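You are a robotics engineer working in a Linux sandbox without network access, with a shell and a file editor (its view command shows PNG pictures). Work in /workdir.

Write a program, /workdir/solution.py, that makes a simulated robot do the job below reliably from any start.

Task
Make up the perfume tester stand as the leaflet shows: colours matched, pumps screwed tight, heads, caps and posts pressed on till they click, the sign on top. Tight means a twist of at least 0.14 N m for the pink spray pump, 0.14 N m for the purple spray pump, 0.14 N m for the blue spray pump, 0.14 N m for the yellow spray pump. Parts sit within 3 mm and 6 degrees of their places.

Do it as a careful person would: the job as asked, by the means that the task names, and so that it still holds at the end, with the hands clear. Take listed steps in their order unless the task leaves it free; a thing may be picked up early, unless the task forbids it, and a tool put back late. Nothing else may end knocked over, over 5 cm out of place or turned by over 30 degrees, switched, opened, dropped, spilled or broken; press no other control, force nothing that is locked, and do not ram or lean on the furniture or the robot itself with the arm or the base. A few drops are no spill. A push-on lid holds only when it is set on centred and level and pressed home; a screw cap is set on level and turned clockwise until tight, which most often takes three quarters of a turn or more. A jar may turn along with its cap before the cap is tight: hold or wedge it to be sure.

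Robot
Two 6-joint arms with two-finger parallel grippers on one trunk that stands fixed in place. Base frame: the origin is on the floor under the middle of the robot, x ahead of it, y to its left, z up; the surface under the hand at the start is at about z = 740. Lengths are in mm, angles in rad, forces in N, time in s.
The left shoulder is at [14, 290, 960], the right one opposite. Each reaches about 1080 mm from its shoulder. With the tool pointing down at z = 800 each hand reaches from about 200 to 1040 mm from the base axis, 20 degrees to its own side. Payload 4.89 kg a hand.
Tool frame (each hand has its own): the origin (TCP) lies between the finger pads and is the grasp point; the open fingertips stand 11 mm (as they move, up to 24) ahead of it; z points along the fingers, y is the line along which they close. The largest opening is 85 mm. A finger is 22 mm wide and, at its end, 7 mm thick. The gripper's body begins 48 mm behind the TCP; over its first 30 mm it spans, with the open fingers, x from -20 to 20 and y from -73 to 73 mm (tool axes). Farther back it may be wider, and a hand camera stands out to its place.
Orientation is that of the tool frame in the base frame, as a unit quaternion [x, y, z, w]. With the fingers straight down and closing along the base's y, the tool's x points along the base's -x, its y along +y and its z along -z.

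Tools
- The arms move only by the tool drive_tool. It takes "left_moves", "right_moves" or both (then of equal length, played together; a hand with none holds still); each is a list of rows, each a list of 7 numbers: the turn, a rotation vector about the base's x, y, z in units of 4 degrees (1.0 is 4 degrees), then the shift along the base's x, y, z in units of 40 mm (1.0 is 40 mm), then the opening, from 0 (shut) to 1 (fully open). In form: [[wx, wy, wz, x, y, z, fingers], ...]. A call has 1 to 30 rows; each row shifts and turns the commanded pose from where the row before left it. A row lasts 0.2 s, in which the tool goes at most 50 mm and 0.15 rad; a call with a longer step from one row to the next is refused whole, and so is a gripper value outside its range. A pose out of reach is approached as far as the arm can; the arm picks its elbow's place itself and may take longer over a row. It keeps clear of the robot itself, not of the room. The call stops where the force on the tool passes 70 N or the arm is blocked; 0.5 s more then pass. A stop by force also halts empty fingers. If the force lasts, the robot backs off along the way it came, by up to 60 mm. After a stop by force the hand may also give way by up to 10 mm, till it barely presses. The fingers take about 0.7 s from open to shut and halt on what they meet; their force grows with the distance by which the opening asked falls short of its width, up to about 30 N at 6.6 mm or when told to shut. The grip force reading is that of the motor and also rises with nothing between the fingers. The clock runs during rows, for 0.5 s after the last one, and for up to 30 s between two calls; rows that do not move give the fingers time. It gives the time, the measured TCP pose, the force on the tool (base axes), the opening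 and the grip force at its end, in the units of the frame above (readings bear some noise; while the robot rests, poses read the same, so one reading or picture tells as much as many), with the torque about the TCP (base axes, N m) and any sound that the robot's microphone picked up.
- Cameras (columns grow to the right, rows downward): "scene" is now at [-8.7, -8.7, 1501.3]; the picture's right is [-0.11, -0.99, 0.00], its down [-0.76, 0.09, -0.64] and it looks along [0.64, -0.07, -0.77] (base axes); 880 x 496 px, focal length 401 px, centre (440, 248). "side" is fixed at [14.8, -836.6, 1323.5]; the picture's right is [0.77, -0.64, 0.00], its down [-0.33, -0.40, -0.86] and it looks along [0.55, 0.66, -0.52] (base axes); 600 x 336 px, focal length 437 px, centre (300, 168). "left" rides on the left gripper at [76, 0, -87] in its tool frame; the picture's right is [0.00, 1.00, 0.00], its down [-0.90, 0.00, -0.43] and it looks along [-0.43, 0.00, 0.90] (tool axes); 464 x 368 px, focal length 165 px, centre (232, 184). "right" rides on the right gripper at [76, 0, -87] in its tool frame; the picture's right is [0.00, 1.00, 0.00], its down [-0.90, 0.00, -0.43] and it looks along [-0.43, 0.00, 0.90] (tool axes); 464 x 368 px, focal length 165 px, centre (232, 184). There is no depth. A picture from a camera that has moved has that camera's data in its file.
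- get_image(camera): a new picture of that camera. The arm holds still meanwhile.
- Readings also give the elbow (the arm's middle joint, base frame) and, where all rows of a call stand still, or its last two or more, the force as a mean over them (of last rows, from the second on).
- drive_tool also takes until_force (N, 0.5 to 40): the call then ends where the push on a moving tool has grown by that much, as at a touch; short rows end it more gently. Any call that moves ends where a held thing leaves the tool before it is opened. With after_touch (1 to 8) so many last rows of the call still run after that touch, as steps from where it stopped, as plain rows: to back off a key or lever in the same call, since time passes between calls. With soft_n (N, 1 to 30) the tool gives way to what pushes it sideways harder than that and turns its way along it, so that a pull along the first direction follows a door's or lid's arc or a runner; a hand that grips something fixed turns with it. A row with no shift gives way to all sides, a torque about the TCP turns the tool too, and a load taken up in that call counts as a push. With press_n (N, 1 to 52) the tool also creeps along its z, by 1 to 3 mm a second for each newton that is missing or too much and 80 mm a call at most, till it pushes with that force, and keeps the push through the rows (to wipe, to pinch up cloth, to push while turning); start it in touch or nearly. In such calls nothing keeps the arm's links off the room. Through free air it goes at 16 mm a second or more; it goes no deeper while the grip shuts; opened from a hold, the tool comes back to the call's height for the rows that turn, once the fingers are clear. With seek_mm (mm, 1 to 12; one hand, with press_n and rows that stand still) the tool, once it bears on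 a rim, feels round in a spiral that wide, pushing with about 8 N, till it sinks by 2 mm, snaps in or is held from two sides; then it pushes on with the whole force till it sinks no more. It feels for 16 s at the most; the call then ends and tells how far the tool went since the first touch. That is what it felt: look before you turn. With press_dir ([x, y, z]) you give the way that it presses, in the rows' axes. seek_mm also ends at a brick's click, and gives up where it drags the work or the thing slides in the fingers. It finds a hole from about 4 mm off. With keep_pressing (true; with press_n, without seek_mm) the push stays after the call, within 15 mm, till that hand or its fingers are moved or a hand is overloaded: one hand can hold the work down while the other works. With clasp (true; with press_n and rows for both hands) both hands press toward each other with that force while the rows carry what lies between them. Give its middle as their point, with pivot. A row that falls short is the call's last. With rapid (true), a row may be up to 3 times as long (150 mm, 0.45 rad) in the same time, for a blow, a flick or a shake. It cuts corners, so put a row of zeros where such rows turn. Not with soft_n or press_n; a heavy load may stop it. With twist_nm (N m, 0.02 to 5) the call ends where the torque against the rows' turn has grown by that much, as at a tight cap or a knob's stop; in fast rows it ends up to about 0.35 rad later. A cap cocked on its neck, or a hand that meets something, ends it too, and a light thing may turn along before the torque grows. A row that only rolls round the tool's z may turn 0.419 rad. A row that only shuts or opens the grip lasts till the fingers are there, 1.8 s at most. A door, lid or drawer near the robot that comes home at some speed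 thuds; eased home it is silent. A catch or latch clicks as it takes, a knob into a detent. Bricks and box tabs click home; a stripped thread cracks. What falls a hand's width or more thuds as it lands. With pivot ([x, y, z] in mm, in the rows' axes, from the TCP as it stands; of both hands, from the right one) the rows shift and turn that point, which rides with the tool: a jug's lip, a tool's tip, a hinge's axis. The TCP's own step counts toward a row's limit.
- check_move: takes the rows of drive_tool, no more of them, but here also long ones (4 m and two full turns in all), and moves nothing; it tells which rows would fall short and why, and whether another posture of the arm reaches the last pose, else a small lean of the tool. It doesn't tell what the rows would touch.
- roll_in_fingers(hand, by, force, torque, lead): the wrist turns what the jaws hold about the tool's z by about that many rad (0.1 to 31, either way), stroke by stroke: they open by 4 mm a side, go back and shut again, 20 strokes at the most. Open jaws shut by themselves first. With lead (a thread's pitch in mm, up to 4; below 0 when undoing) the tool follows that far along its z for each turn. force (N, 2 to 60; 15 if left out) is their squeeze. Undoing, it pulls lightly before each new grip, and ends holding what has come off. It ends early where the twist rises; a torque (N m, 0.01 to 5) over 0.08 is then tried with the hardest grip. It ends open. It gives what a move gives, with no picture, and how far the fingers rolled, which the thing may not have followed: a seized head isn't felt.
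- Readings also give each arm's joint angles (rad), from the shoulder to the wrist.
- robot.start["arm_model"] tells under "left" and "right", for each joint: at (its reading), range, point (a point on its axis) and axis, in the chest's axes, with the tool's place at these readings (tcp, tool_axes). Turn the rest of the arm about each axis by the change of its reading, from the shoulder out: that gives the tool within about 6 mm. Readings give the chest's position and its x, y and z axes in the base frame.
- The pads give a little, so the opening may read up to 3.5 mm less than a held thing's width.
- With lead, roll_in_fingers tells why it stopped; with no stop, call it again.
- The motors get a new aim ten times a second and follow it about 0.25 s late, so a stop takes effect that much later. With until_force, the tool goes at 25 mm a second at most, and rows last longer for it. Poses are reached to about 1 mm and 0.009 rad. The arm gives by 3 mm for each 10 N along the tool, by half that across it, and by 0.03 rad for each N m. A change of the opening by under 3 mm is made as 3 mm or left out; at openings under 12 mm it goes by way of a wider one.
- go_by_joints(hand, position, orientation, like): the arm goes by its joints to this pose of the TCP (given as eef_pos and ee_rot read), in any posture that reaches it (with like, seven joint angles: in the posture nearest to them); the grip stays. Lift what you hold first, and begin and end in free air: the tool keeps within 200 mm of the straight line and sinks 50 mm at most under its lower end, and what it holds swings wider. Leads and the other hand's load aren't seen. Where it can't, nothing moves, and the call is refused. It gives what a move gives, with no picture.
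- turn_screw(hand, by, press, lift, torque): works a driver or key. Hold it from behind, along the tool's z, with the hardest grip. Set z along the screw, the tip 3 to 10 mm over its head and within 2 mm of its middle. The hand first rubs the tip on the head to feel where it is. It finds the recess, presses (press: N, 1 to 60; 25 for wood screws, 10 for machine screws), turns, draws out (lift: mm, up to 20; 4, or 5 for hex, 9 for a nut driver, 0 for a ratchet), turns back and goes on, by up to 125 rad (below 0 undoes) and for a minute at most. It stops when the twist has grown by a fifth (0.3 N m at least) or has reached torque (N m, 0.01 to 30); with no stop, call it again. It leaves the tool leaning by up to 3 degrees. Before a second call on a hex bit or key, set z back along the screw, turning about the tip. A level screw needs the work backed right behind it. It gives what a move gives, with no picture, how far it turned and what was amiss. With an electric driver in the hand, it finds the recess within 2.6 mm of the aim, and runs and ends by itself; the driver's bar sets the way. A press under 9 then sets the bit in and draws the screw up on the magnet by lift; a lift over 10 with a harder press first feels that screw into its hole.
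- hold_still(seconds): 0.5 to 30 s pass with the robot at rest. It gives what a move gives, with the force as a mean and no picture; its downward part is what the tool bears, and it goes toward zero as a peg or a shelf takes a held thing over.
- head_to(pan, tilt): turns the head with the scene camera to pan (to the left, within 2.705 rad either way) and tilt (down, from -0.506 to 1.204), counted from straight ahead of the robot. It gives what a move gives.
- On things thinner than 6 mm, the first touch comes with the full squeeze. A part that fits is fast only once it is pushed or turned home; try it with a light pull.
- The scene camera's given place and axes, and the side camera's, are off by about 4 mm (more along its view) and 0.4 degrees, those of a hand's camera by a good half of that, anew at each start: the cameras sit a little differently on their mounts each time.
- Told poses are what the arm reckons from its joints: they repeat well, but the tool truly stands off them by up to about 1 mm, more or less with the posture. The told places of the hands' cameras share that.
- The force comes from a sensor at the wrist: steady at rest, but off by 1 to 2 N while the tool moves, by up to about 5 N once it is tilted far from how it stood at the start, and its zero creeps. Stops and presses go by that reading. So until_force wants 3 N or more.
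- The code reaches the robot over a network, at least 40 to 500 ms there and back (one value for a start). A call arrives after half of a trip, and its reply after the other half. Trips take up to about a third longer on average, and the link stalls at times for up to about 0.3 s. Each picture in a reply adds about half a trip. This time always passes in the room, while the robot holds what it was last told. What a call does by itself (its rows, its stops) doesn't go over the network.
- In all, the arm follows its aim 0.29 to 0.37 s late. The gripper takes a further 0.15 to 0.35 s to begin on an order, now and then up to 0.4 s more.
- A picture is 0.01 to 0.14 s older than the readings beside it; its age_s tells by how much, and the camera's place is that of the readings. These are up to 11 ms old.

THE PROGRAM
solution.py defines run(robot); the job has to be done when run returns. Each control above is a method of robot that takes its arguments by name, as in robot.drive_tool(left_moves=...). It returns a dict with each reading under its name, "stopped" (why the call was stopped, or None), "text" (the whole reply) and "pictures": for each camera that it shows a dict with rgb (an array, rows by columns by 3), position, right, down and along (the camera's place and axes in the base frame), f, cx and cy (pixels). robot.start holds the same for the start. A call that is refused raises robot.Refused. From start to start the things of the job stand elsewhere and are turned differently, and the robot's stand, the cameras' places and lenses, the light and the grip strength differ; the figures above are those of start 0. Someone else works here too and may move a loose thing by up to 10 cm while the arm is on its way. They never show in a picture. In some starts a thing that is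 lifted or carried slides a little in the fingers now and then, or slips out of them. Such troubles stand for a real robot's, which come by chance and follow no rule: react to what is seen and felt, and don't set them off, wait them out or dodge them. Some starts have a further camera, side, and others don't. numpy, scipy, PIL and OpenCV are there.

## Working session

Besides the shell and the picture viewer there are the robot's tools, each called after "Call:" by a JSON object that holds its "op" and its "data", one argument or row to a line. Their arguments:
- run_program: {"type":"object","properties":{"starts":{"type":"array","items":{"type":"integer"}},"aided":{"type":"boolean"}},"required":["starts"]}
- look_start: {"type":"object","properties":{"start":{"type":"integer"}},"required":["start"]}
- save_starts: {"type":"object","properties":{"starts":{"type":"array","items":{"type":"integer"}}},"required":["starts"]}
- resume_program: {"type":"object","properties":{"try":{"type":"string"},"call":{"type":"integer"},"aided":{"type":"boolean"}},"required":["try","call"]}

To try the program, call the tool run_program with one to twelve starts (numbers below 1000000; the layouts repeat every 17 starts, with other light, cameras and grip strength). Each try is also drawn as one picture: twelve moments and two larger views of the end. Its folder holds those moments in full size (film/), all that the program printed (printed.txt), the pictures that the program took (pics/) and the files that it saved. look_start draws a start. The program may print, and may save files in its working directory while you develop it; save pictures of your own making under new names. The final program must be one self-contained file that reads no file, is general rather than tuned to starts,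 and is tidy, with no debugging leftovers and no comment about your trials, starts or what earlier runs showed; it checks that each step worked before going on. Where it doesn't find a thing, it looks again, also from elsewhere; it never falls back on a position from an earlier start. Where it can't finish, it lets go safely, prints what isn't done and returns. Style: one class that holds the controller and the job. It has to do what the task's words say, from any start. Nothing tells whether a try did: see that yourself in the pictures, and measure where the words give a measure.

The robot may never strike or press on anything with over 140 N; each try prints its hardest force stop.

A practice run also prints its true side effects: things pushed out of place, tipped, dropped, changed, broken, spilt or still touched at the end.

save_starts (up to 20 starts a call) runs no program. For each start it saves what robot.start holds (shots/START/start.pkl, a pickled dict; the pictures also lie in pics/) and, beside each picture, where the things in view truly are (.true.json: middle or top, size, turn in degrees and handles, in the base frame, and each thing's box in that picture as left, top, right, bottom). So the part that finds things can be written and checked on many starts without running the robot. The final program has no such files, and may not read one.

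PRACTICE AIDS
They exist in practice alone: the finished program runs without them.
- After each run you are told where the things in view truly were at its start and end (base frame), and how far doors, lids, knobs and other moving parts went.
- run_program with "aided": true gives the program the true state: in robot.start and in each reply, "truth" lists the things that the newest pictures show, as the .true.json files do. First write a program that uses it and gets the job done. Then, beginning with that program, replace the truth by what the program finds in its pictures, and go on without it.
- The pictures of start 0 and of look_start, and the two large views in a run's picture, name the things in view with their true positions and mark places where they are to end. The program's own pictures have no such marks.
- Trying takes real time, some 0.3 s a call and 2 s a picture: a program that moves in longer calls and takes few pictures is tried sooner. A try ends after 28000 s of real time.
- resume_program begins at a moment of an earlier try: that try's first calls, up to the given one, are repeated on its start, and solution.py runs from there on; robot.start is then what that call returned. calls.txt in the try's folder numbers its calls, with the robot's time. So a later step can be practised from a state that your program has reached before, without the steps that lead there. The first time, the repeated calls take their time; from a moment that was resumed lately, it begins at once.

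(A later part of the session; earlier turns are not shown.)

View /workdir/view/a.png

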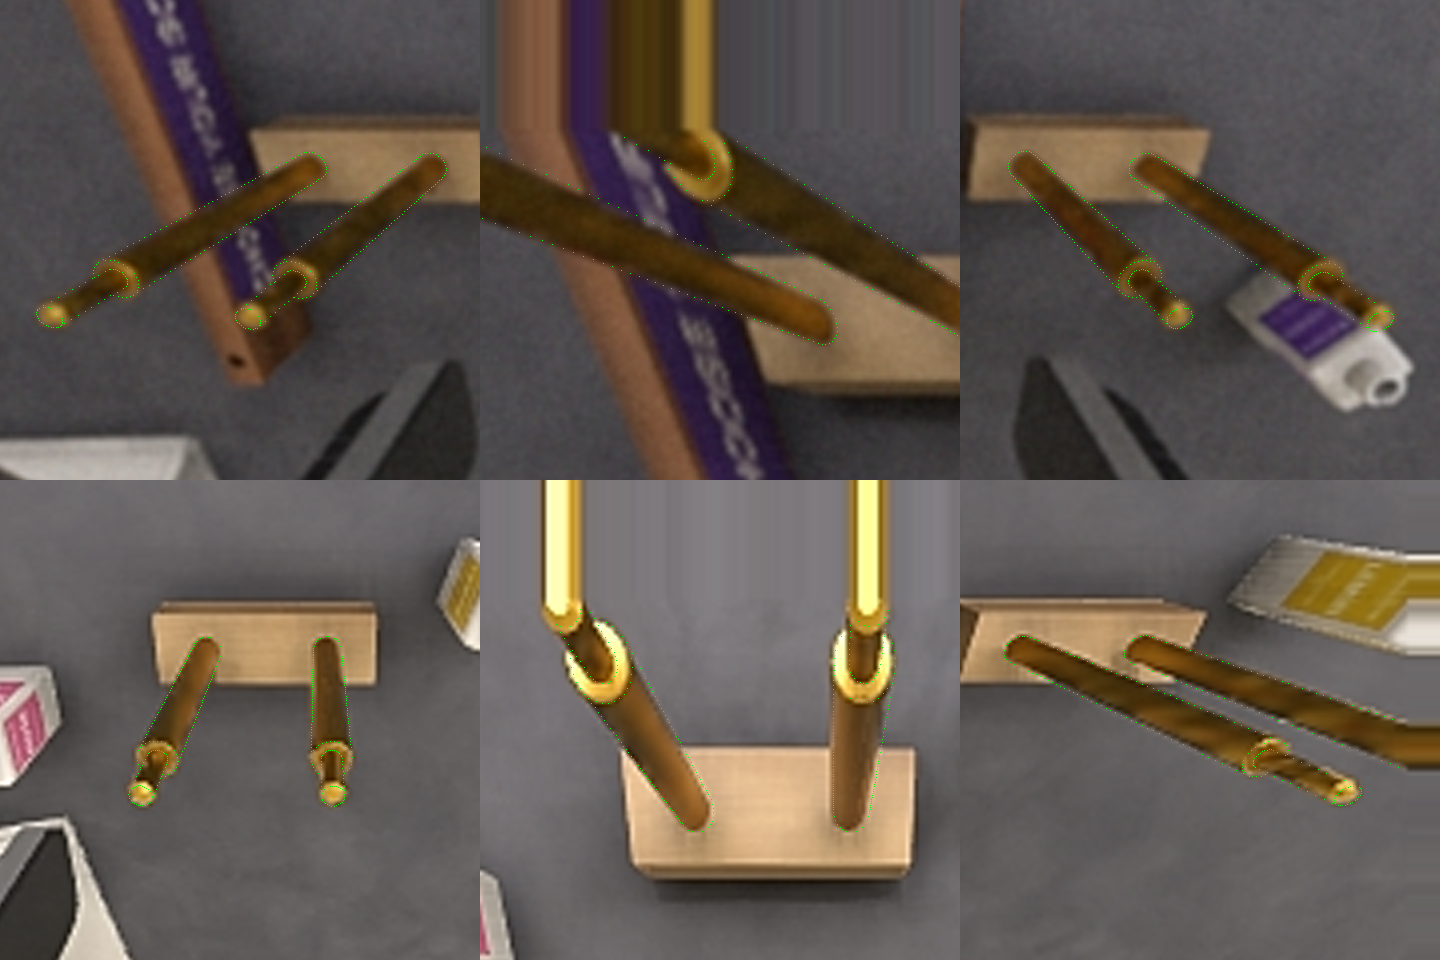

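```bash
cd /workdir; ls; wc -l src/*; cat build.py; cat src/a_geometry.py
```

```text
build.py
dev
lg.py
mont.py
pics
runs
shots
solution.py
src
start0
view
      0 src/__pycache__
    249 src/a_geometry.py
    220 src/b_sight.py
    625 src/c_job.py
     78 src/d_dev.py
   1172 total
import sys
parts=[open('/workdir/src/a_geometry.py').read()]
for f in ('b_sight','c_job'): parts.append(open(f'/workdir/src/{f}.py').read().split('\n',1)[1])
if 'final' not in sys.argv:
    parts.append(open('/workdir/src/d_dev.py').read())
    for a in sys.argv[1:]: parts.append(open(a).read())
open('/workdir/solution.py','w').write('\n\n'.join(parts))
"""Makes up the perfume tester stand: bottles, pumps, heads, caps, posts and sign.

Things are found by matching solid models against the colours in several pictures and are then
measured by their edges from close by. Every grasp is chosen for reach and room, and every step is
checked by touch, sound and sight. Lengths are in mm; poses are 4x4 matrices in the base frame.
"""
import copy
import functools
import itertools
from types import SimpleNamespace as Record

import cv2
import numpy as np
from numpy.linalg import inv, norm
from scipy.spatial import ConvexHull, cKDTree
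from scipy.spatial.transform import Rotation

TABLE = 740.0
UP = np.array([0.0, 0.0, 1.0])
HANDS = {"left": 1, "right": -1}
COLOURS = ("pink", "purple", "blue", "yellow")


# ---------------------------------------------------------------- poses

def pose(place=(0, 0, 0), turn=(0, 0, 0)):
    """The pose, or stack of poses, with this place and rotation vector."""
    place, turn = np.broadcast_arrays(np.asarray(place, float), np.asarray(turn, float))
    out = np.zeros(place.shape[:-1] + (4, 4))
    out[..., :3, :3] = Rotation.from_rotvec(np.array(turn).reshape(-1, 3)).as_matrix().reshape(*place.shape, 3)
    out[..., :3, 3], out[..., 3, 3] = place, 1
    return out


def spun(angle):
    return pose(turn=np.multiply.outer(angle, UP))


def spins(count):
    return spun(np.arange(count) * 2 * np.pi / count)


def pitched(degrees):
    return pose(turn=(0, np.radians(degrees), 0))


def nudged(frame, shift=(0, 0, 0), turn=(0, 0, 0)):
    """The pose shifted, and turned about its own origin, both in base axes."""
    out = pose(turn=turn) @ frame
    out[..., :3, 3] = frame[..., :3, 3] + shift
    return out


def at_height(frame, z):
    return nudged(frame, UP * (z - frame[2, 3]))


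def drawn_back(tool, distance):
    return tool @ pose(np.multiply.outer(distance, -UP))


def step_between(start, end):
    return end[:3, 3] - start[:3, 3], Rotation.from_matrix(end[:3, :3] @ start[:3, :3].T).as_rotvec()


def placed(frame, points):
    return points @ np.swapaxes(frame[..., :3, :3], -1, -2) + frame[..., None, :3, 3]


def unit(vectors):
    return vectors / np.maximum(norm(vectors, axis=-1, keepdims=True), 1e-9)


def ramp(value, low, high):
    return np.clip((value - low) / (high - low), 0, 1)


DOWN = pitched(180)


# ---------------------------------------------------------------- solid models

def circle(count=32):
    angle = np.arange(count) * 2 * np.pi / count
    return np.c_[np.cos(angle), np.sin(angle)] * 1.003


def rectangle(half_x, half_y, corner=0):
    signs = np.array([[1, 1], [-1, 1], [-1, -1], [1, -1]], float)
    if not corner:
        return signs * (half_x, half_y)
    angle = (np.linspace(0, np.pi / 2, 5) + np.arange(4)[:, None] * np.pi / 2).ravel()
    return np.repeat(signs * (half_x - corner, half_y - corner), 5, 0) + corner * np.c_[np.cos(angle), np.sin(angle)]


def solid(outline, levels, stuff=None, frame=np.eye(4)):
    """A convex body: the outline, scaled at each (height, scale). Its edges come in short bits."""
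    rings = placed(frame, np.array([np.c_[outline * scale, np.full(len(outline), z)] for z, scale in levels]))
    after = np.roll(rings, -1, 1)
    sides = unit(np.cross(after[:-1] - rings[:-1], rings[1:] - rings[:-1]))
    lid = np.broadcast_to(frame[:3, 2], (1, len(outline), 3))
    faces = np.vstack([-lid, sides, lid])

    def rows(*parts):
        return np.vstack([part.reshape(-1, 3) for part in parts])

    start, run = rows(rings, rings[:-1]), rows(after - rings, rings[1:] - rings[:-1])
    count = np.ceil(norm(run, axis=1) / 2.5 + 0.1).astype(int)
    edge = np.repeat(np.arange(len(start)), count)
    along = (np.arange(len(edge)) - (np.cumsum(count) - count)[edge] + 0.5) / count[edge]
    bits = np.stack([start[edge] + along[:, None] * run[edge], (run / count[:, None])[edge],
                     rows(faces[:-1], np.roll(sides, 1, 1))[edge], rows(faces[1:], sides)[edge]], 1)
    normals = rows(sides, lid[:, 0], -lid[:, 0])
    offsets = (normals * rows(rings[:-1], rings[-1, 0], rings[0, 0])).sum(1)
    return Record(corners=rows(rings), edges=bits, normals=normals, offsets=offsets, stuff=stuff)


def rod(radius, bottom, top, stuff=None, at=(0, 0)):
    return solid(circle() * radius, [(bottom, 1), (top, 1)], stuff, pose((*at, 0)))


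def box(half_x, half_y, bottom, top, stuff=None, at=(0, 0)):
    return solid(rectangle(half_x, half_y), [(bottom, 1), (top, 1)], stuff, pose((*at, 0)))


def label(half_height, half_width, centre, stuff, angle):
    """A thin upright sheet that faces along x, spun about z by the angle."""
    return solid(rectangle(half_height, half_width), [(0, 1), (0.2, 1)], stuff, spun(angle) @ pose(centre) @ pitched(90))


def scatter(body, count):
    """Evenly spread points on a body, their normals and the body's area; count is a function of the area."""
    hull = ConvexHull(body.corners)
    a, b, c = body.corners[hull.simplices.T]
    areas = np.cumsum(norm(np.cross(b - a, c - a), axis=1)) / 2
    index = np.arange(int(count(areas[-1]))) + 0.5
    face = np.searchsorted(areas, index / len(index) * areas[-1])
    u, v = np.sqrt(index * 0.7548777 % 1)[:, None], (index * 0.5698403 % 1)[:, None]
    return (1 - u) * a[face] + u * ((1 - v) * b[face] + v * c[face]), hull.equations[face, :3], areas[-1]


def within(points, bodies):
    return np.any([(points @ body.normals.T < body.offsets).all(1) for body in bodies], 0)


def model(*bodies):
    """A thing's shape: its bodies and edges, a skin of points, and fewer points that carry its colours."""
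    skin = [scatter(body, lambda area: min(area / 10, 25 * area ** 0.45))[0] for body in bodies]
    samples = []
    for body in bodies:
        points, normals, area = scatter(body, lambda area: 10 + 0.8 * area ** 0.5)
        shown = ~within(points + 0.1 * normals, bodies) & bool(body.stuff)
        samples += [(point, normal * 8 * area ** 0.6 / len(points), body.stuff)
                    for point, normal in zip(points[shown], normals[shown])]
    edges = np.vstack([body.edges for body in bodies])
    return Record(bodies=bodies, edges=edges, skin=np.vstack(skin + [edges[::2, 0]]),
                  corners=np.vstack([body.corners for body in bodies]),
                  points=np.array([s[0] for s in samples]), facing=np.array([s[1] for s in samples]),
                  stuffs=np.array([s[2] for s in samples]))


POCKETS = [(x, -24) for x in (-105, -35, 35, 105)]
TAGS = [(x, -55.5) for x, _ in POCKETS]
POST_HOLES = [(-120, 48), (120, 48)]
BLOCK_HOLES = [(-30, 0), (30, 0)]
RACK_HOLES = [(x, 0) for x in (-84, -28, 28, 84)]


def shape_of(kind, colour):
    if kind == "leaflet":
        bare = [box(15, 250, -1.1, -1, "table", (-17, 0)), *[box(60, 20, -1.1, -1, "table", (60, y)) for y in (-233, 233)]]
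        return model(solid(rectangle(2, 211), [(0, 1), (315, 1)], "print", pitched(32)), *bare)
    if kind == "stand":
        return model(box(145, 66, 0, 30, "wood"), *[box(18.75, 18.75, 29.9, 30.15, None, at) for at in POCKETS],
                     *[box(22.2, 6.7, 30, 30.4, "tag", at) for at in TAGS],
                     *[rod(5.2, 29.9, 30.15, None, at) for at in POST_HOLES])
    if kind == "rack":
        return model(box(110, 20, 0, 64, "pale"))
    if kind == "block":
        return model(box(55, 18, 0, 25, "pale"))
    if kind == "sign":
        return model(box(135, 9, 0, 50, "wood"), *[rod(4.5, 49.9, 50.15, None, (x, 0)) for x, _ in POST_HOLES],
                     *[label(21, 105, (9, 0, 25), "purple", angle) for angle in (np.pi / 2, -np.pi / 2)])
    if kind == "post":
        return model(rod(4.6, -19.5, 0, "yellow"), rod(7, 0, 115.5, "yellow"), rod(3.6, 115.5, 139.5, "yellow"))
    if kind == "bottle":
        levels = [(0, 0.8), (1.1, 0.94), (3.6, 1), (68.4, 1), (70.9, 0.94), (72, 0.8)]
        return model(solid(rectangle(18.2, 18.2, 4.3), levels, "white"), rod(8.45, 72, 85, "white"), rod(6.1, 84.9, 85.15),
                     *[label(19.6, 13.9, (18.2, 0, 46.4), colour, k * np.pi / 2) for k in range(4)])
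    if kind == "pump":
        return model(rod(2.15, -55.7, 0, "white"), rod(14.55, 0, 18.6, colour), rod(10.6, 18.6, 24.5), rod(3, 24.5, 33.6))
    radius, height = {"head": (7.65, 16.1), "cap": (13.5, 32)}[kind]
    return model(solid(circle(), [(0, radius), (height - 0.7, radius), (height, radius - 0.7)], colour))


def fingertip(opening):
    """How far the fingertips stand ahead of the TCP."""
    return min(24, np.sqrt(57.15 ** 2 - (opening / 2 - 4.9) ** 2) - 32)


@functools.cache
def gripper(opening):
    """The hand's shape in the tool frame, with a skin that is finest near the fingertips."""
    half, tip = opening / 2, fingertip(opening)
    bodies = [box(31, 40, -100, -62), rod(40, -200, -90), box(14, 22, -124, -82, None, (-42, 0)),
              box(36, 24, -126, -83, None, (66, 0))]
    knee = -60 - half * 0.5
    links = [(11, [(half, tip - 38), (half + 7, tip - 38), (half + 7, tip), (half, tip)]),
             (8, [(half + 7, tip - 42), (half + 19, tip - 42), (half + 13, tip - 8), (half + 7, tip - 4)]),
             (14, [(half + 7, tip - 40), (half + 32, tip - 43), (half + 34, tip - 52), (70, knee), (70, knee - 12), (30, -92)]),
             (20, [(half + 1, tip - 40), (half + 14, tip - 40), (half + 15, tip - 50), (22, -84), (6, -84), (6, -74)])]
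    for side, (width, outline) in itertools.product((0, np.pi), links):
        bodies.append(solid(np.array(outline)[ConvexHull(outline).vertices], [(-width, 1), (width, 1)], None,
                            pose(turn=side * UP) @ pose(turn=np.full(3, 2 * np.pi / 27 ** 0.5))))
    shape = model(*bodies)
    cell = np.where(shape.skin[:, 2:] > -20, 4, 11)
    shape.skin = shape.skin[np.unique(np.c_[shape.skin // cell, cell], axis=0, return_index=True)[1]]
    return shape


# ---------------------------------------------------------------- arm

def arm_chain(arm, angles):
    """Tool poses for rows of joint angles, and a point and the direction of each joint's axis."""
    frame, points, axes = arm.chest, [], []
    for point, axis, angle in zip(arm.points, arm.axes, (angles - arm.zero).T):
        frame = frame @ pose(point, np.outer(angle, axis))
        points.append(frame[:, :3, 3])
        axes.append(frame[:, :3, :3] @ axis)
        frame = frame @ pose(-point)
    return frame @ arm.tool, np.stack(points, 1), np.stack(axes, 1)


def arm_angles(arm, tools):
    """Joint angles for tool poses, in the posture of the start, and whether they keep off the limits."""
    angles = np.tile(arm.zero, (len(tools), 1))
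    for _ in range(40):
        now, points, axes = arm_chain(arm, angles)
        error = np.c_[(tools - now)[:, :3, 3] / 300, (tools - now)[:, :3, 2]]
        slope = np.dstack([np.cross(axes, now[:, None, :3, 3] - points) / 300, np.cross(axes, now[:, None, :3, 2])])
        step = np.linalg.solve(slope @ slope.transpose(0, 2, 1) + 1e-3 * np.eye(6), slope @ error[..., None])[..., 0]
        angles = np.clip(angles + step / np.maximum(abs(step).max(1, keepdims=True) / 0.4, 1), *arm.limits.T)
        if abs(step).max() < 1e-5:
            break
    roll = np.arctan2((np.cross(now[:, :3, 0], tools[:, :3, 0]) * axes[:, 5]).sum(1),
                      (now[:, :3, 0] * tools[:, :3, 0]).sum(1))
    angles[:, 5] = (angles[:, 5] + roll + np.pi) % (2 * np.pi) - np.pi
    spare = np.minimum(angles - arm.limits[:, 0], arm.limits[:, 1] - angles)
    return angles, (norm(error, axis=1) < 3e-3) & (spare > (0.1, 0.1, 0.3, 0.1, 0.1, 0.1)).all(1)wc: src/__pycache__: Is a directory
```

```bash
cd /workdir; cat src/b_sight.py
```

```text
from a_geometry import *
# ---------------------------------------------------------------- pictures

HUES = {  # ranges of hue and of saturation, with the table taken as grey
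    "pink": [(327, 361, 0.24, 1.1)], "purple": [(247, 293, 0.22, 1.1)], "blue": [(196, 230, 0.24, 1.1)],
    "yellow": [(41, 55, 0.3, 1.1), (31, 50, 0.6, 1.1)], "wood": [(15, 31, 0.22, 1.1)], "pale": [(30, 42, 0.25, 0.66)]}
SHOWS = {"tag": COLOURS, "print": (*HUES, "white", "table")}


def view_of(picture):
    told = pose(picture["position"])
    told[:3, :3] = Rotation.from_matrix(np.transpose([picture[axis] for axis in ("right", "down", "along")])).as_matrix()
    rgb = picture["rgb"]
    return Record(rgb=rgb, size=np.array(rgb.shape[1::-1]), told=told, frame=told, focal=picture["f"],
                  centre=np.array([picture["cx"], picture["cy"]]) - 0.5, hand_depth=np.full(rgb.shape[:2], np.inf, "f4"))


def pixel_of(view, points):
    """Where points, given in the camera's frame, lie in the picture."""
    return points[..., :2] / np.maximum(points[..., 2:], 1) * view.focal + view.centre


def lookup(view, points):
    """The nearest pixels of points in the camera's frame, and whether they are in the picture."""
    pixels = np.rint(pixel_of(view, points)).astype(int)
    kept = np.clip(pixels, 3, view.size - 4)
    return (kept[..., 1], kept[..., 0]), (kept == pixels).all(-1) & (points[..., 2] > 20)


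def rays_of(view, columns, rows):
    columns, rows = np.broadcast_arrays(columns - view.centre[0], rows - view.centre[1])
    return np.stack([columns / view.focal, rows / view.focal, np.ones(rows.shape)], -1)


def on_level(view, rays, z):
    rays = rays @ view.frame[:3, :3].T
    return view.frame[:3, 3] + rays * ((z - view.frame[2, 3]) / np.minimum(rays[..., 2], -1e-3))[..., None]


def depth_of(rays, body, frame, grow=0.0):
    """The depth at which rays from the camera enter a body posed in the camera's frame; inf on a miss."""
    normals = body.normals @ frame[:3, :3].T
    slope = np.tensordot(normals, rays, (1, -1))
    reach = (body.offsets + grow + normals @ frame[:3, 3]).reshape((-1,) + (1,) * (slope.ndim - 1))
    depth = reach / np.where(abs(slope) < 1e-9, 1e-9, slope)
    enter, leave = np.where(slope < 0, depth, 0).max(0), np.where(slope < 0, np.inf, depth).min(0)
    return np.where((0 < enter) & (enter < leave), enter, np.inf)


def wipe(view):
    view.depth = view.hand_depth.copy()
    view.spent = {stuff: np.zeros(view.depth.shape, bool) for stuff in SHOWS["print"]}


def draw(view, shape, frame):
    """Enters a known thing in a view: it hides what lies behind it, and its colours are accounted for."""
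    frame = inv(view.frame) @ frame
    for body in shape.bodies:
        corners = placed(frame, body.corners)
        pixels = pixel_of(view, corners)
        low, high = np.clip([pixels.min(0) - 3, pixels.max(0) + 5], 0, view.size).astype(int)
        if corners[:, 2].max() < 1 or (low == high).any():
            continue
        window = np.s_[low[1]:high[1], low[0]:high[0]]
        depth = depth_of(rays_of(view, np.arange(low[0], high[0]), np.arange(low[1], high[1])[:, None]), body, frame)
        view.depth[window] = np.minimum(view.depth[window], depth)
        covered = cv2.dilate(np.isfinite(depth).astype(np.uint8), np.ones((5, 5))) > 0
        for stuff in SHOWS.get(body.stuff, [body.stuff] if body.stuff else []):
            view.spent[stuff][window] |= covered


def table_colour(view):
    """The colour of the bare table in front of the robot, or None if too little of it is in view."""
    rows, columns = np.mgrid[:view.size[1]:3, :view.size[0]:3]
    rgb, spot = view.rgb[::3, ::3].astype(float), on_level(view, rays_of(view, columns, rows), TABLE)
    value = rgb.max(2)
    bare = (np.isinf(view.depth[::3, ::3]) & (abs(spot[..., :2] - (750, 0)) < (290, 620)).all(2)
            & (rgb.min(2) > 0.72 * value))
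    if bare.sum() < 300:
        return None
    return np.median(rgb[bare & (abs(np.log((value + 1) / np.percentile(value[bare] + 1, 30))) < 0.3)], 0)


def sort_colours(view, grey):
    """For each stuff, a map of how well the pixels fit it, from -100 to 100."""
    rgb = cv2.GaussianBlur(view.rgb.astype("f4"), (0, 0), 0.6) / grey.astype("f4")
    hue, saturation, value = cv2.split(cv2.cvtColor(rgb, cv2.COLOR_RGB2HSV))
    maps = {stuff: ramp(value, 0.25, 0.45) * np.max([
        ramp(abs((hue - (low + high) / 2 + 180) % 360 - 180) - (high - low) / 2, 2, -2)
        * ramp(saturation - least, -0.08, 0.08) * ramp(saturation - most, 0.05, -0.05)
        for low, high, least, most in ranges], 0) for stuff, ranges in HUES.items()}
    around = cv2.medianBlur(np.uint8(np.clip(value, 0.9, 1.3) * 100), 25) / 100
    maps["white"] = cv2.dilate(ramp(value / around, 1.1, 1.4) * ramp(saturation, 0.32, 0.2), np.ones((3, 3)))
    maps["tag"] = np.max([maps[colour] for colour in COLOURS], 0)
    maps["table"] = ramp(value, 1.7, 1.4) * ramp(saturation, 0.26, 0.16)
    paper = ramp(value, 1.45, 1.8) * ramp(saturation, 0.26, 0.16)
    ink = ramp(cv2.morphologyEx(value, cv2.MORPH_BLACKHAT, np.ones((7, 7))) / (value + 0.1), 0.15, 0.3)
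    paper = cv2.morphologyEx(paper, cv2.MORPH_CLOSE, np.ones((15, 15)))
    maps["print"] = paper * ramp(cv2.blur(ink * paper, (61, 61)), 0.005, 0.02)
    view.maps = {stuff: np.int8(200 * chance - 100) for stuff, chance in maps.items()}


def unspent(view, stuff):
    return np.where(np.any([view.spent[one] for one in SHOWS.get(stuff, [stuff])], 0), 0, view.maps[stuff])


def matcher(views, shape, drawn=False):
    """A function that tells for poses how well the views' colours fit the shape (-1 to 1), and the share seen."""
    stuffs, index = np.unique(shape.stuffs, return_inverse=True)
    maps = [np.array([view.maps[stuff] if drawn else unspent(view, stuff) for stuff in stuffs]) for view in views]
    glimpse = 0.03 * norm(shape.facing, axis=1).sum()

    def match(frames):
        agree, seen, whole = np.zeros((3, len(frames)))
        for view, fits in zip(views, maps):
            local = inv(view.frame) @ frames
            near = np.flatnonzero(local[:, 2, 3] > norm(local[:, :2, 3], axis=1) / 2 - 100)
            points = placed(local[near], shape.points)
            area = np.maximum(-np.einsum("nij,nij->ni", points, shape.facing @ local[near, :3, :3].transpose(0, 2, 1)), 0)
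            area *= view.focal ** 2 / np.maximum(points[..., 2], 20) ** 3
            pixels, inside = lookup(view, points)
            whole[near] += area.sum(1)
            area *= inside & (points[..., 2] < view.depth[pixels] + 3)
            agree[near] += (area * fits[(index, *pixels)]).sum(1) / 100
            seen[near] += area.sum(1)
        return agree / (seen + 0.08 * whole + glimpse), seen / (whole + glimpse)

    return match


def guesses_for(views, shape, rests, chance, count=6000):
    """Poses in which a shape rests in one of the given ways with a point of it on a pixel of that point's colour."""
    guesses, count = [np.empty((0, 4, 4))], count // len(views)
    for view, stuff in itertools.product(views, sorted(set(shape.stuffs) - {"white"})):
        rows, columns = np.nonzero(cv2.erode(np.uint8(unspent(view, stuff) > 30), np.ones((2, 2))) & np.isinf(view.hand_depth))
        if len(rows):
            pick = chance.integers(len(rows), size=count)
            frames = spun(chance.uniform(0, 2 * np.pi, count)) @ rests[chance.integers(len(rests), size=count)]
            point = placed(frames, chance.choice(shape.points[shape.stuffs == stuff], count)[:, None])[:, 0]
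            guesses.append(nudged(frames, on_level(view, rays_of(view, columns[pick], rows[pick]), point[:, 2]) - point))
    return chance.permutation(np.vstack(guesses))


def climb(match, shape, frames, chance, stride, plane=np.eye(3)):
    """Shakes the best of some poses in the plane of two axes, ever more gently; gives the best pose and its match."""
    radius = norm(shape.corners[:, :2], axis=1).max() + np.ptp(shape.corners[:, 2]) / 4
    score = match(frames)[0]
    while True:
        order = np.argsort(-score)[:400]
        rivals = np.tril(norm(frames[order, None, :3, 3] - frames[order, :3, 3], axis=2) < 30, -1).sum(1)
        order = order[rivals < (5 if stride > 2 else 24)][:24]
        frames, score = frames[order], score[order]
        if stride < 0.7:
            return frames[0], score[0]
        shake = chance.normal(0, stride, (240, 3))
        more = nudged(frames[np.arange(240) % len(frames)], shake * (1, 1, 0) @ plane, shake * UP @ plane * 1.5 / radius)
        frames, score, stride = np.vstack([frames, more]), np.r_[score, match(more)[0]], stride * 0.65


def edges_in(view, shape, frame):
    """The bits of a shape's edges that show with the shape so posed in the camera's frame."""
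    edges = shape.edges
    towards = unit(inv(frame)[:3, 3] - edges[:, 0])
    first, second = (towards * edges[:, 2]).sum(1), (towards * edges[:, 3]).sum(1)
    sharp = (edges[:, 2] * edges[:, 3]).sum(1) < 0.5
    edges = edges[(first * second < 0) | (sharp & (np.minimum(first, second) > 0.15))]
    points = placed(frame, edges[:, 0])
    pixels, shown = lookup(view, points)
    shown &= points[:, 2] < cv2.erode(view.depth, np.ones((3, 3)))[pixels] + 4
    for body in shape.bodies:
        shown &= depth_of(points, body, frame, -0.15) > 1
    return edges[shown]


def trace_edges(view, shape, frame, reach):
    """Looks across each shown bit of edge for the picture's own edge, up to about reach pixels off."""
    edges = edges_in(view, shape, frame)
    if not len(edges):
        return None
    pixels = pixel_of(view, placed(frame, edges[:, 0]))
    run = pixel_of(view, placed(frame, edges[:, 0] + edges[:, 1])) - pixels
    across, steps = unit(run)[:, ::-1] * (1, -1), np.arange(-reach - 1.5, reach + 1.6, 0.5)
    grid = (pixels[:, None, None] + steps[:, None, None] * across[:, None, None]
            + np.array([[-1], [0], [1]]) * unit(run)[:, None, None]).reshape(len(edges), -1, 2).astype("f4")
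    profile = cv2.remap(view.rgb.astype("f4"), grid, None, cv2.INTER_CUBIC, borderMode=cv2.BORDER_REPLICATE)
    profile = profile.reshape(len(edges), -1, 3, 3).mean(2) @ [[0.33, 0.8, 0.4], [0.33, -0.8, 0.4], [0.33, 0, -0.8]]
    rise = norm(profile[:, 4:] - profile[:, :-4], axis=2)
    before, middle, after, steps = rise[:, :-2], rise[:, 1:-1], rise[:, 2:], steps[3:-3]
    merit = np.sqrt(middle) * (middle >= before) * (middle > after) * np.exp(-0.5 * (steps / reach) ** 2)
    best = np.arange(len(edges)), merit.argmax(1)
    offset = steps[best[1]] + 0.25 * (before - after)[best] / np.minimum((before - 2 * middle + after)[best], -1e-6)
    length, found = np.minimum(norm(run, axis=1), 3) / 3, merit[best] > 0
    return Record(points=edges[:, 0], pixels=pixels + across * (offset * found)[:, None], across=across, length=length,
                  weight=length * found * ramp(middle[best], 5, 20))


def fit_edges(scenes, spread, reaches=(4, 3, 2, 1.5, 1.5)):
    """Finds the numbers, expected within spread of zero, for which the models' edges lie on the pictures'.

    scenes(numbers) lists (view, shape, pose in the camera's frame). Also gives the share of edge confirmed.
    """
    numbers, stiffness = np.zeros(len(spread)), np.diag((0.5 / np.maximum(spread, 1e-4)) ** 2)
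    for reach in reaches:
        traces = [trace_edges(*scene, reach) for scene in scenes(numbers)]
        if not any(traces):
            return numbers, 0.0

        def misses(trial):
            return np.concatenate([((pixel_of(view, placed(frame, trace.points)) - trace.pixels) * trace.across).sum(1)
                                   for (view, _, frame), trace in zip(scenes(trial), traces) if trace])

        weight, length = np.hstack([(trace.weight, trace.length) for trace in traces if trace])
        start = miss = misses(numbers)
        slope = np.transpose([(misses(numbers + step) - start) / 1e-5 for step in 1e-5 * np.eye(len(spread))])
        for _ in range(5):
            pull = slope.T * weight / (1 + (4 * miss / reach) ** 2) ** 1.5
            step = -np.linalg.solve(pull @ slope + stiffness, pull @ start + stiffness @ numbers)
            miss = start + slope @ step
        numbers = numbers + step
    return numbers, weight[abs(miss) < 0.7].sum() / length.sum()
```

```bash
cd /workdir; sed -n 1,330p src/c_job.py
```

```text
from b_sight import *
# ---------------------------------------------------------------- the job

SEATING = {  # heights over the seat: at the last look, at the rim, and where a light push ends; the push that clicks
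    "bottle": Record(gap=48, rim=22, rest=0, push=0), "pump": Record(gap=80, rim=13, rest=8, push=0),
    "head": Record(gap=45, rim=6, rest=5.7, push=30), "cap": Record(gap=45, rim=9, rest=2, push=30),
    "post": Record(gap=42, rim=19.5, rest=2, push=45), "sign": Record(gap=45, rim=24, rest=0, push=0)}
HOLDS = {  # a point of the part, the tool's lean from its axis, how far the tips pass the point, the width, the cost
    "bottle": [((0, 0, 55), 0, 7, 36, 0), ((0, 0, 55), -45, 9, 36, 3), ((0, 0, 55), 45, 9, 36, 3), ((0, 0, 55), 90, 14, 36, 4)],
    "pump": [((0, 0, 13), 0, 9, 29.4, 0), ((0, 0, 13), -45, 7, 29.4, 1), ((0, 0, 12), 90, 9, 29.4, 3), ((0, 0, 13), 45, 7, 29.4, 5)],
    "head": [((0, 0, 12), 0, 8, 15.8, 0), ((0, 0, 15), -45, 7, 15.8, 4), ((0, 0, 15), 45, 7, 15.8, 4), ((0, 0, 13), 90, 6, 15.8, 5)],
    "cap": [((0, 0, 24), 0, 12, 27.4, 0), ((0, 0, 22), -45, 6, 27.4, 4), ((0, 0, 22), 45, 6, 27.4, 4), ((0, 0, 20), 90, 10, 27.4, 5)],
    "post": [((0, 0, 125), 0, 8, 7.2, 0), ((0, 0, 100), 45, 9, 14, 4), ((0, 0, 80), 90, 5, 14, 5)],
    "sign": [((-28, 0, 40), 0, 15, 18, 0), ((-28, 0, 40), 45, 10, 18, 4), ((-28, 0, 40), -45, 10, 18, 4)]}
LYING = {"bottle": 18, "pump": 14.7, "head": 7.9, "cap": 13.7, "post": 7}
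SYMMETRY = {"bottle": 4, "sign": 2}
TWIST = 0.2
APPROACH = 45
FOUND = 0.12


class Job:
    def __init__(self, robot):
        self.robot, self.reading = robot, robot.start
        self.chance = np.random.default_rng(0)
        self.hands = [self.new_hand(name) for name in HANDS]
        self.greys, self.floor, self.daring = {}, TABLE + 200, 0
        kinds = [(kind, None) for kind in ("leaflet", "stand", "rack", "block", "sign", "post", "post")]
        kinds += itertools.product(("bottle", "pump", "cap", "head"), COLOURS)
        self.things = [Record(number=number, name=f"{colour or 'the'} {kind}", kind=kind, colour=colour,
                              shape=shape_of(kind, colour), frame=None, known=False, mounted=False, done=False)
                       for number, (kind, colour) in enumerate(kinds)]
        self.stand, self.pockets = self.thing("stand"), {}

    def new_hand(self, name):
        start, joints = self.robot.start, self.robot.start["arm_model"][name]
        real = norm(joints["axis"], axis=1) > 0.5
        points, axes, zero, limits = (np.array(joints[key])[real] for key in ("point", "axis", "at", "range"))
        chest, tool = pose(start["chest position"]), pose(joints["tcp"])
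        chest[:3, :3], tool[:3, :3] = np.transpose(start["chest axes"]), np.transpose(joints["tool_axes"])
        hand = Record(name=name, side=HANDS[name], sag=0.0, twist=np.eye(4), opening=85, held=None, load=None, parked=False,
                      arm=Record(chest=chest, tool=tool, points=points, axes=unit(axes), zero=zero, limits=limits))
        hand.aim = self.tool(hand)
        hand.camera = inv(hand.aim) @ view_of(start["pictures"][name]).told
        return hand

    def all_of(self, kind):
        return [thing for thing in self.things if thing.kind == kind]

    def thing(self, kind, colour=None):
        return next(thing for thing in self.all_of(kind) if thing.colour == colour)

    def around(self, without=()):
        """The things whose places are known, less some."""
        return [thing for thing in self.things if thing.known and all(thing is not other for other in without)]

    def column(self, part):
        """The parts of this part's colour that are on the stand."""
        return [thing for thing in self.things if thing.mounted and part.colour and thing.colour == part.colour]

    # ------------------------------------------------------------ moving

    def tool(self, hand):
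        turn = Rotation.from_quat(self.reading[hand.name + "_ee_rot"]).as_rotvec()
        return pose(self.reading[hand.name + "_eef_pos"] + UP * hand.sag, turn)

    def width(self, hand):
        return self.reading[hand.name + "_gripper_width"]

    def drive(self, hand, *targets, pace=45, rest=0, **options):
        """Moves through the poses in straight lines. Tells whether a touch, if one was asked for, ended the move."""
        rows, heard = [], ""
        for target in targets:
            shift, turn = step_between(hand.aim, target)
            count = int(np.ceil(max(norm(shift) / pace, norm(turn) / 0.14, 1e-3)))
            rows += [np.r_[np.degrees(turn) / 4 / count, shift / 40 / count, hand.opening / 85].tolist()] * count
            hand.aim = target
        rows += [[0.0] * 6 + [hand.opening / 85]] * rest
        for first in range(0, len(rows), 30):
            self.reading = self.robot.drive_tool(**{hand.name + "_moves": rows[first:first + 30]}, **options)
            heard += self.reading["text"]
            if self.reading["stopped"]:
                break
        self.clicked, stopped = "snap" in heard or "click" in heard, self.reading["stopped"]
        if stopped:
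            hand.aim = self.tool(hand)
        if stopped and "as was asked" not in stopped:
            raise RuntimeError(stopped)
        return bool(stopped)

    def settle(self, hand, target, **options):
        """Goes to a pose and corrects until the readings agree with it."""
        for _ in range(4):
            if self.drive(hand, target, rest=1, **options):
                return True
            hand.aim = self.tool(hand)
            if norm(step_between(hand.aim, target)[0][:2]) < 0.25:
                break
        return False

    def set_fingers(self, hand, opening):
        hand.opening = min(opening, 85)
        self.drive(hand, rest=2)

    def room(self, tools, opening, without=(), load=np.empty((0, 3))):
        """For each pose, the least gap between the hand, with any load, and the things around; and its lowest point."""
        points = placed(tools, np.vstack([gripper(round(opening)).skin, load]))
        gaps = self.cloud(without).query(points, distance_upper_bound=30)[0].min(1)
        return np.minimum(gaps, 30), points[..., 2].min(1)

    def cloud(self, without=()):
        return cKDTree(np.vstack([np.zeros((1, 3))] + [placed(thing.frame, thing.shape.skin) for thing in self.around(without)]),
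                       balanced_tree=False)

    def strain(self, hand, tools, without=()):
        """For each pose, how awkward it is for the arm: infinite if out of reach or if the wrist would hit something."""
        angles, reached = arm_angles(hand.arm, tools)
        joints = arm_chain(hand.arm, angles)[1]
        wrist = np.stack([drawn_back(tools, 242)[:, :3, 3], joints[:, 4], joints[:, 3],
                          0.75 * joints[:, 3] + 0.25 * joints[:, 2]], 1)
        gaps = np.minimum(self.cloud(without).query(wrist, distance_upper_bound=100)[0], wrist[..., 2] - TABLE).min(1)
        fits = reached & (gaps > 72) & (abs(wrist[..., 1]).max(1) < 800) & (hand.side * wrist[..., 1] > -480).all(1)
        cost = 3 * ramp(gaps, 100, 72) + 2 * ramp(abs(angles[:, 5]), 1.8, 3) + 4 * ramp(abs(angles[:, 4] - np.pi / 2), 0.8, 1.5)
        return np.where(fits, cost + 2 * ramp(angles[:, 2], 0.9, 0.3) + 2 * ramp(-hand.side * tools[:, 1, 3], 0, 400), np.inf)

    def travel(self, hand, target):
        """Goes up, across over all loose things, and down to the pose, with the other hand out of the way."""
        for other in self.hands:
            if other is not hand and not other.parked:
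                self.park(other)
        self.cross(hand, target)

    def cross(self, hand, target):
        hand.parked, ends = False, np.array([hand.aim, target])
        angles = arm_angles(hand.arm, ends)[0]
        turns = arm_chain(hand.arm, np.linspace(*angles, 21))[0]
        sweep = 20 * max(norm(step_between(*pair)[1]) for pair in zip(turns, turns[1:]))
        count = 2 + int(max(norm(step_between(*ends)[0]) / 44, sweep / 0.135))
        path, line = arm_chain(hand.arm, np.linspace(*angles, count))[0], np.linspace(*ends[:, :3, 3], count)
        load = placed(hand.load, hand.held.shape.skin[::4]) if hand.held else np.empty((0, 3))
        for height in np.arange(self.floor, 1200, 20):
            path[:, :3, 3] = np.maximum(line, (-np.inf, -np.inf, height))
            gaps, lowest = self.room(path, self.width(hand), load=load)
            if gaps.min() > 25 and lowest.min() > self.floor:
                break
        self.drive(hand, *path, target, rest=1)
        hand.aim = self.tool(hand)
        if norm(step_between(hand.aim, target)[0]) > 8:
            raise RuntimeError("the arm fell short")

    def park(self, hand):
        self.cross(hand, nudged(DOWN, (330, 600 * hand.side, 1080), UP * 0.5 * hand.side))
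        hand.parked = True

    # ------------------------------------------------------------ seeing

    def look(self, hand=None):
        """A picture from a hand's camera or, without a hand, from the head's."""
        name = hand.name if hand else "scene"
        view = view_of(self.robot.get_image(camera=name)["pictures"][name])
        view.hand = hand
        wipe(view)
        if hand:
            self.align(view)
            hand.aim = nudged(view.told @ inv(hand.camera), UP * hand.sag)
            draw(view, gripper(round(self.width(hand))), hand.aim)
            view.hand_depth = view.depth
        grey = table_colour(view)
        greys = self.greys.setdefault(name, [])
        if grey is not None:
            greys.append(grey)
        sort_colours(view, np.median(greys, 0) if greys else np.full(3, 90.0))
        return view

    def align(self, view):
        if view.hand:
            view.frame = nudged(view.told @ view.hand.twist, UP * view.hand.sag)

    def compose(self, views, without=()):
        """Enters all known and held things in the views, less some."""
        for view in views:
            wipe(view)
            for thing in self.around(without):
                draw(view, thing.shape, thing.frame)
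            if view.hand and view.hand.held and all(view.hand.held is not other for other in without):
                draw(view, view.hand.held.shape, view.hand.aim @ view.hand.load)

    def rests(self, thing, upset):
        """The ways a thing may rest on the table, and its poses in the holes of a holder."""
        holder, holes = {"pump": ("rack", [(*at, 64) for at in RACK_HOLES]),
                         "post": ("block", [(*at, 25.5) for at in BLOCK_HOLES])}.get(thing.kind, (None, None))
        rests = [] if holder else [np.eye(4)]
        if thing.kind in LYING and (upset or holder):
            rests.append(pose(UP * LYING[thing.kind]) @ pitched(90))
        if thing.kind == "sign" and upset:
            rests.append(pose(UP * 9, (np.pi / 2, 0, 0)))
        held = self.thing(holder).frame @ pose(holes) if holder and self.thing(holder).known else np.empty((0, 4, 4))
        return pose(UP * TABLE) @ np.array(rests), held

    def search(self, thing, views, reach=np.inf):
        """The pose of a thing that fits the views' colours best, within reach of its last place, and its match."""
        rests, held = self.rests(thing, thing.frame is not None)
        frames = guesses_for(views, thing.shape, rests, self.chance)
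        allowed = (abs(frames[:, :2, 3] - (700, 0)) < (420, 750)).all(1)
        if thing.kind == "leaflet":
            allowed &= frames[:, 0, 0] > 0.8
        if thing.frame is not None:
            allowed &= norm(frames[:, :2, 3] - thing.frame[:2, 3], axis=1) < reach
        match, size = matcher(views, thing.shape), np.ptp(thing.shape.corners, axis=0).max()
        found = [climb(match, thing.shape, frames, self.chance, stride)
                 for frames, stride in ((frames[allowed][:1500], size / 12 + 2), (held, 2)) if len(frames)]
        return max(found, key=lambda one: one[1], default=(None, -1))

    def spot(self, things, views, reach=np.inf):
        """Finds things that look alike. Each order is tried, as the first one found takes its pixels from the rest."""
        trials = []
        for order in itertools.permutations(things):
            trial, copies = [], [copy.copy(view) for view in views]
            for view in copies:
                view.depth, view.spent = view.depth.copy(), copy.deepcopy(view.spent)
            for thing in order:
                frame, score = self.search(thing, copies, reach)
                if score > FOUND:
                    trial.append((thing, frame, score))
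                    for view in copies:
                        draw(view, thing.shape, frame)
            trials.append(trial)
        for thing, frame, _ in max(trials, key=lambda trial: sum(score for *_, score in trial)):
            self.put(thing, frame)
            for view in views:
                draw(view, thing.shape, frame)

    def put(self, thing, frame):
        """Notes a thing's pose. What is mounted moves with the stand."""
        if thing is self.stand:
            for part in self.things:
                if part.mounted:
                    part.frame = frame @ inv(thing.frame) @ part.frame
        thing.frame, thing.known = frame, True

    def spot_missing(self, views, reach=np.inf):
        self.compose(views)
        for thing in self.things[1:]:
            if not thing.known and all(hand.held is not thing for hand in self.hands):
                twins = [other for other in self.all_of("cap") if thing.kind == "pump" and other.colour == thing.colour]
                large = thing.kind in ("stand", "rack", "block", "sign")
                self.spot([thing] + [twin for twin in twins if not twin.known],
                          [view for view in views if view.hand or large], reach)

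    def measure(self, things, views, spread):
        """Fits things by their edges, as one body, within a spread of shifts and turns. Tells the share confirmed."""
        def moved(numbers):
            return nudged(things[0].frame, numbers[:3], numbers[3:]) @ inv(things[0].frame)

        def scenes(numbers):
            return [(view, thing.shape, inv(view.frame) @ moved(numbers) @ thing.frame) for view in views for thing in things]

        self.compose(views, things)
        numbers, support = fit_edges(scenes, np.array(spread))
        if support > 0.3:
            change = moved(numbers)
            for thing in things:
                self.put(thing, change @ thing.frame)
        return support

    def refresh(self, view):
        """Notes which things have left their places, as far as the view shows, and looks for them nearby."""
        self.compose([view])
        for thing in self.around()[1:]:
            (score,), (share,) = matcher([view], thing.shape, drawn=True)(thing.frame[None])
            if share > 0.45 and score < -0.3 and not thing.mounted:
                thing.known = False
        self.spot_missing([view], 130)

    def sweep(self, hand, stations):
        """Pictures from above the stations, as far as the hand gets there."""
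        views = []
        for tool in stations:
            tools = nudged(np.tile(tool, (6, 1, 1)), np.outer(np.arange(6) * 25, UP))
            usable = np.isfinite(self.strain(hand, tools)) & (self.room(tools, 85)[0] > 25)
            if usable.any():
                self.travel(hand, tools[usable][0])
                views.append(self.look(hand))
        return views

    def survey(self, shift=(0, 0, 0)):
        views = []
        for hand, lanes in zip(self.hands, ((400, 80), (-560, -250))):
            places = [(x, lanes[0], 990) for x in (500, 680, 860)] + [(x, lanes[1], 990) for x in (860, 680, 500)]
            views += self.sweep(hand, pose(np.add(places, shift)) @ DOWN)
        return views

    def calibrate(self, hand):
        """Finds how the camera truly sits on the hand, and the hand's error in height, from views of the stand."""
        centre = self.stand.frame[:3, 3]
        bearing = np.arctan2(centre[1] - 420 * hand.side, centre[0] - 60) + 0.2 * hand.side
        views = self.sweep(hand, [pose((*centre[:2], 950), UP * (bearing + np.radians(yaw))) @ pose((out, 0, 0)) @ pitched(180 + lean)
                                  for yaw, lean, out in ((-135, 0, 20), (-45, 0, 20), (-45, 35, 80), (45, 35, 80), (45, 0, 20), (135, 0, 20))])
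        self.compose(views, [self.stand])
        self.put(self.stand, climb(matcher(views, self.stand.shape), self.stand.shape, self.stand.frame[None], self.chance, 5)[0])

        def scenes(numbers):
            frame = nudged(self.stand.frame, numbers[6:9], UP * numbers[9])
            return [(view, self.stand.shape, inv(view.frame @ pose(numbers[:3], numbers[3:6])) @ frame) for view in views]

        numbers, support = fit_edges(scenes, np.array([4, 4, 6, 0.01, 0.01, 0.01, 4, 4, 2, 0.02]), (5, 4, 3, 2, 1.5, 1.5))
        if len(views) < 3 or support < 0.6:
            raise RuntimeError("the stand isn't seen clearly")
        hand.twist, hand.sag = hand.twist @ pose(numbers[:3], numbers[3:6]), hand.sag - numbers[8]
        hand.aim = self.tool(hand)
        self.put(self.stand, nudged(self.stand.frame, numbers[6:9] * (1, 1, 0), UP * numbers[9]))
        return views

    def read_tags(self, views):
        """Gives each colour the pocket with its tag."""
        votes = np.zeros((len(COLOURS), len(TAGS)))
        for view in views:
            pixels, inside = lookup(view, placed(inv(view.frame) @ self.stand.frame, np.c_[TAGS, np.full(len(TAGS), 30)]))
            votes += [view.maps[colour][pixels] * inside for colour in COLOURS]
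        order = max(itertools.permutations(range(len(TAGS))), key=lambda order: votes[range(len(COLOURS)), order].sum())
        self.pockets = {colour: POCKETS[index] for colour, index in zip(COLOURS, order)}

    def get_bearings(self):
        for hand in self.hands:
            self.park(hand)
        views = [self.look()]
        self.spot([self.thing("leaflet")], views)
        views += self.survey()
        self.compose(views)
        self.spot([self.stand], views)
```

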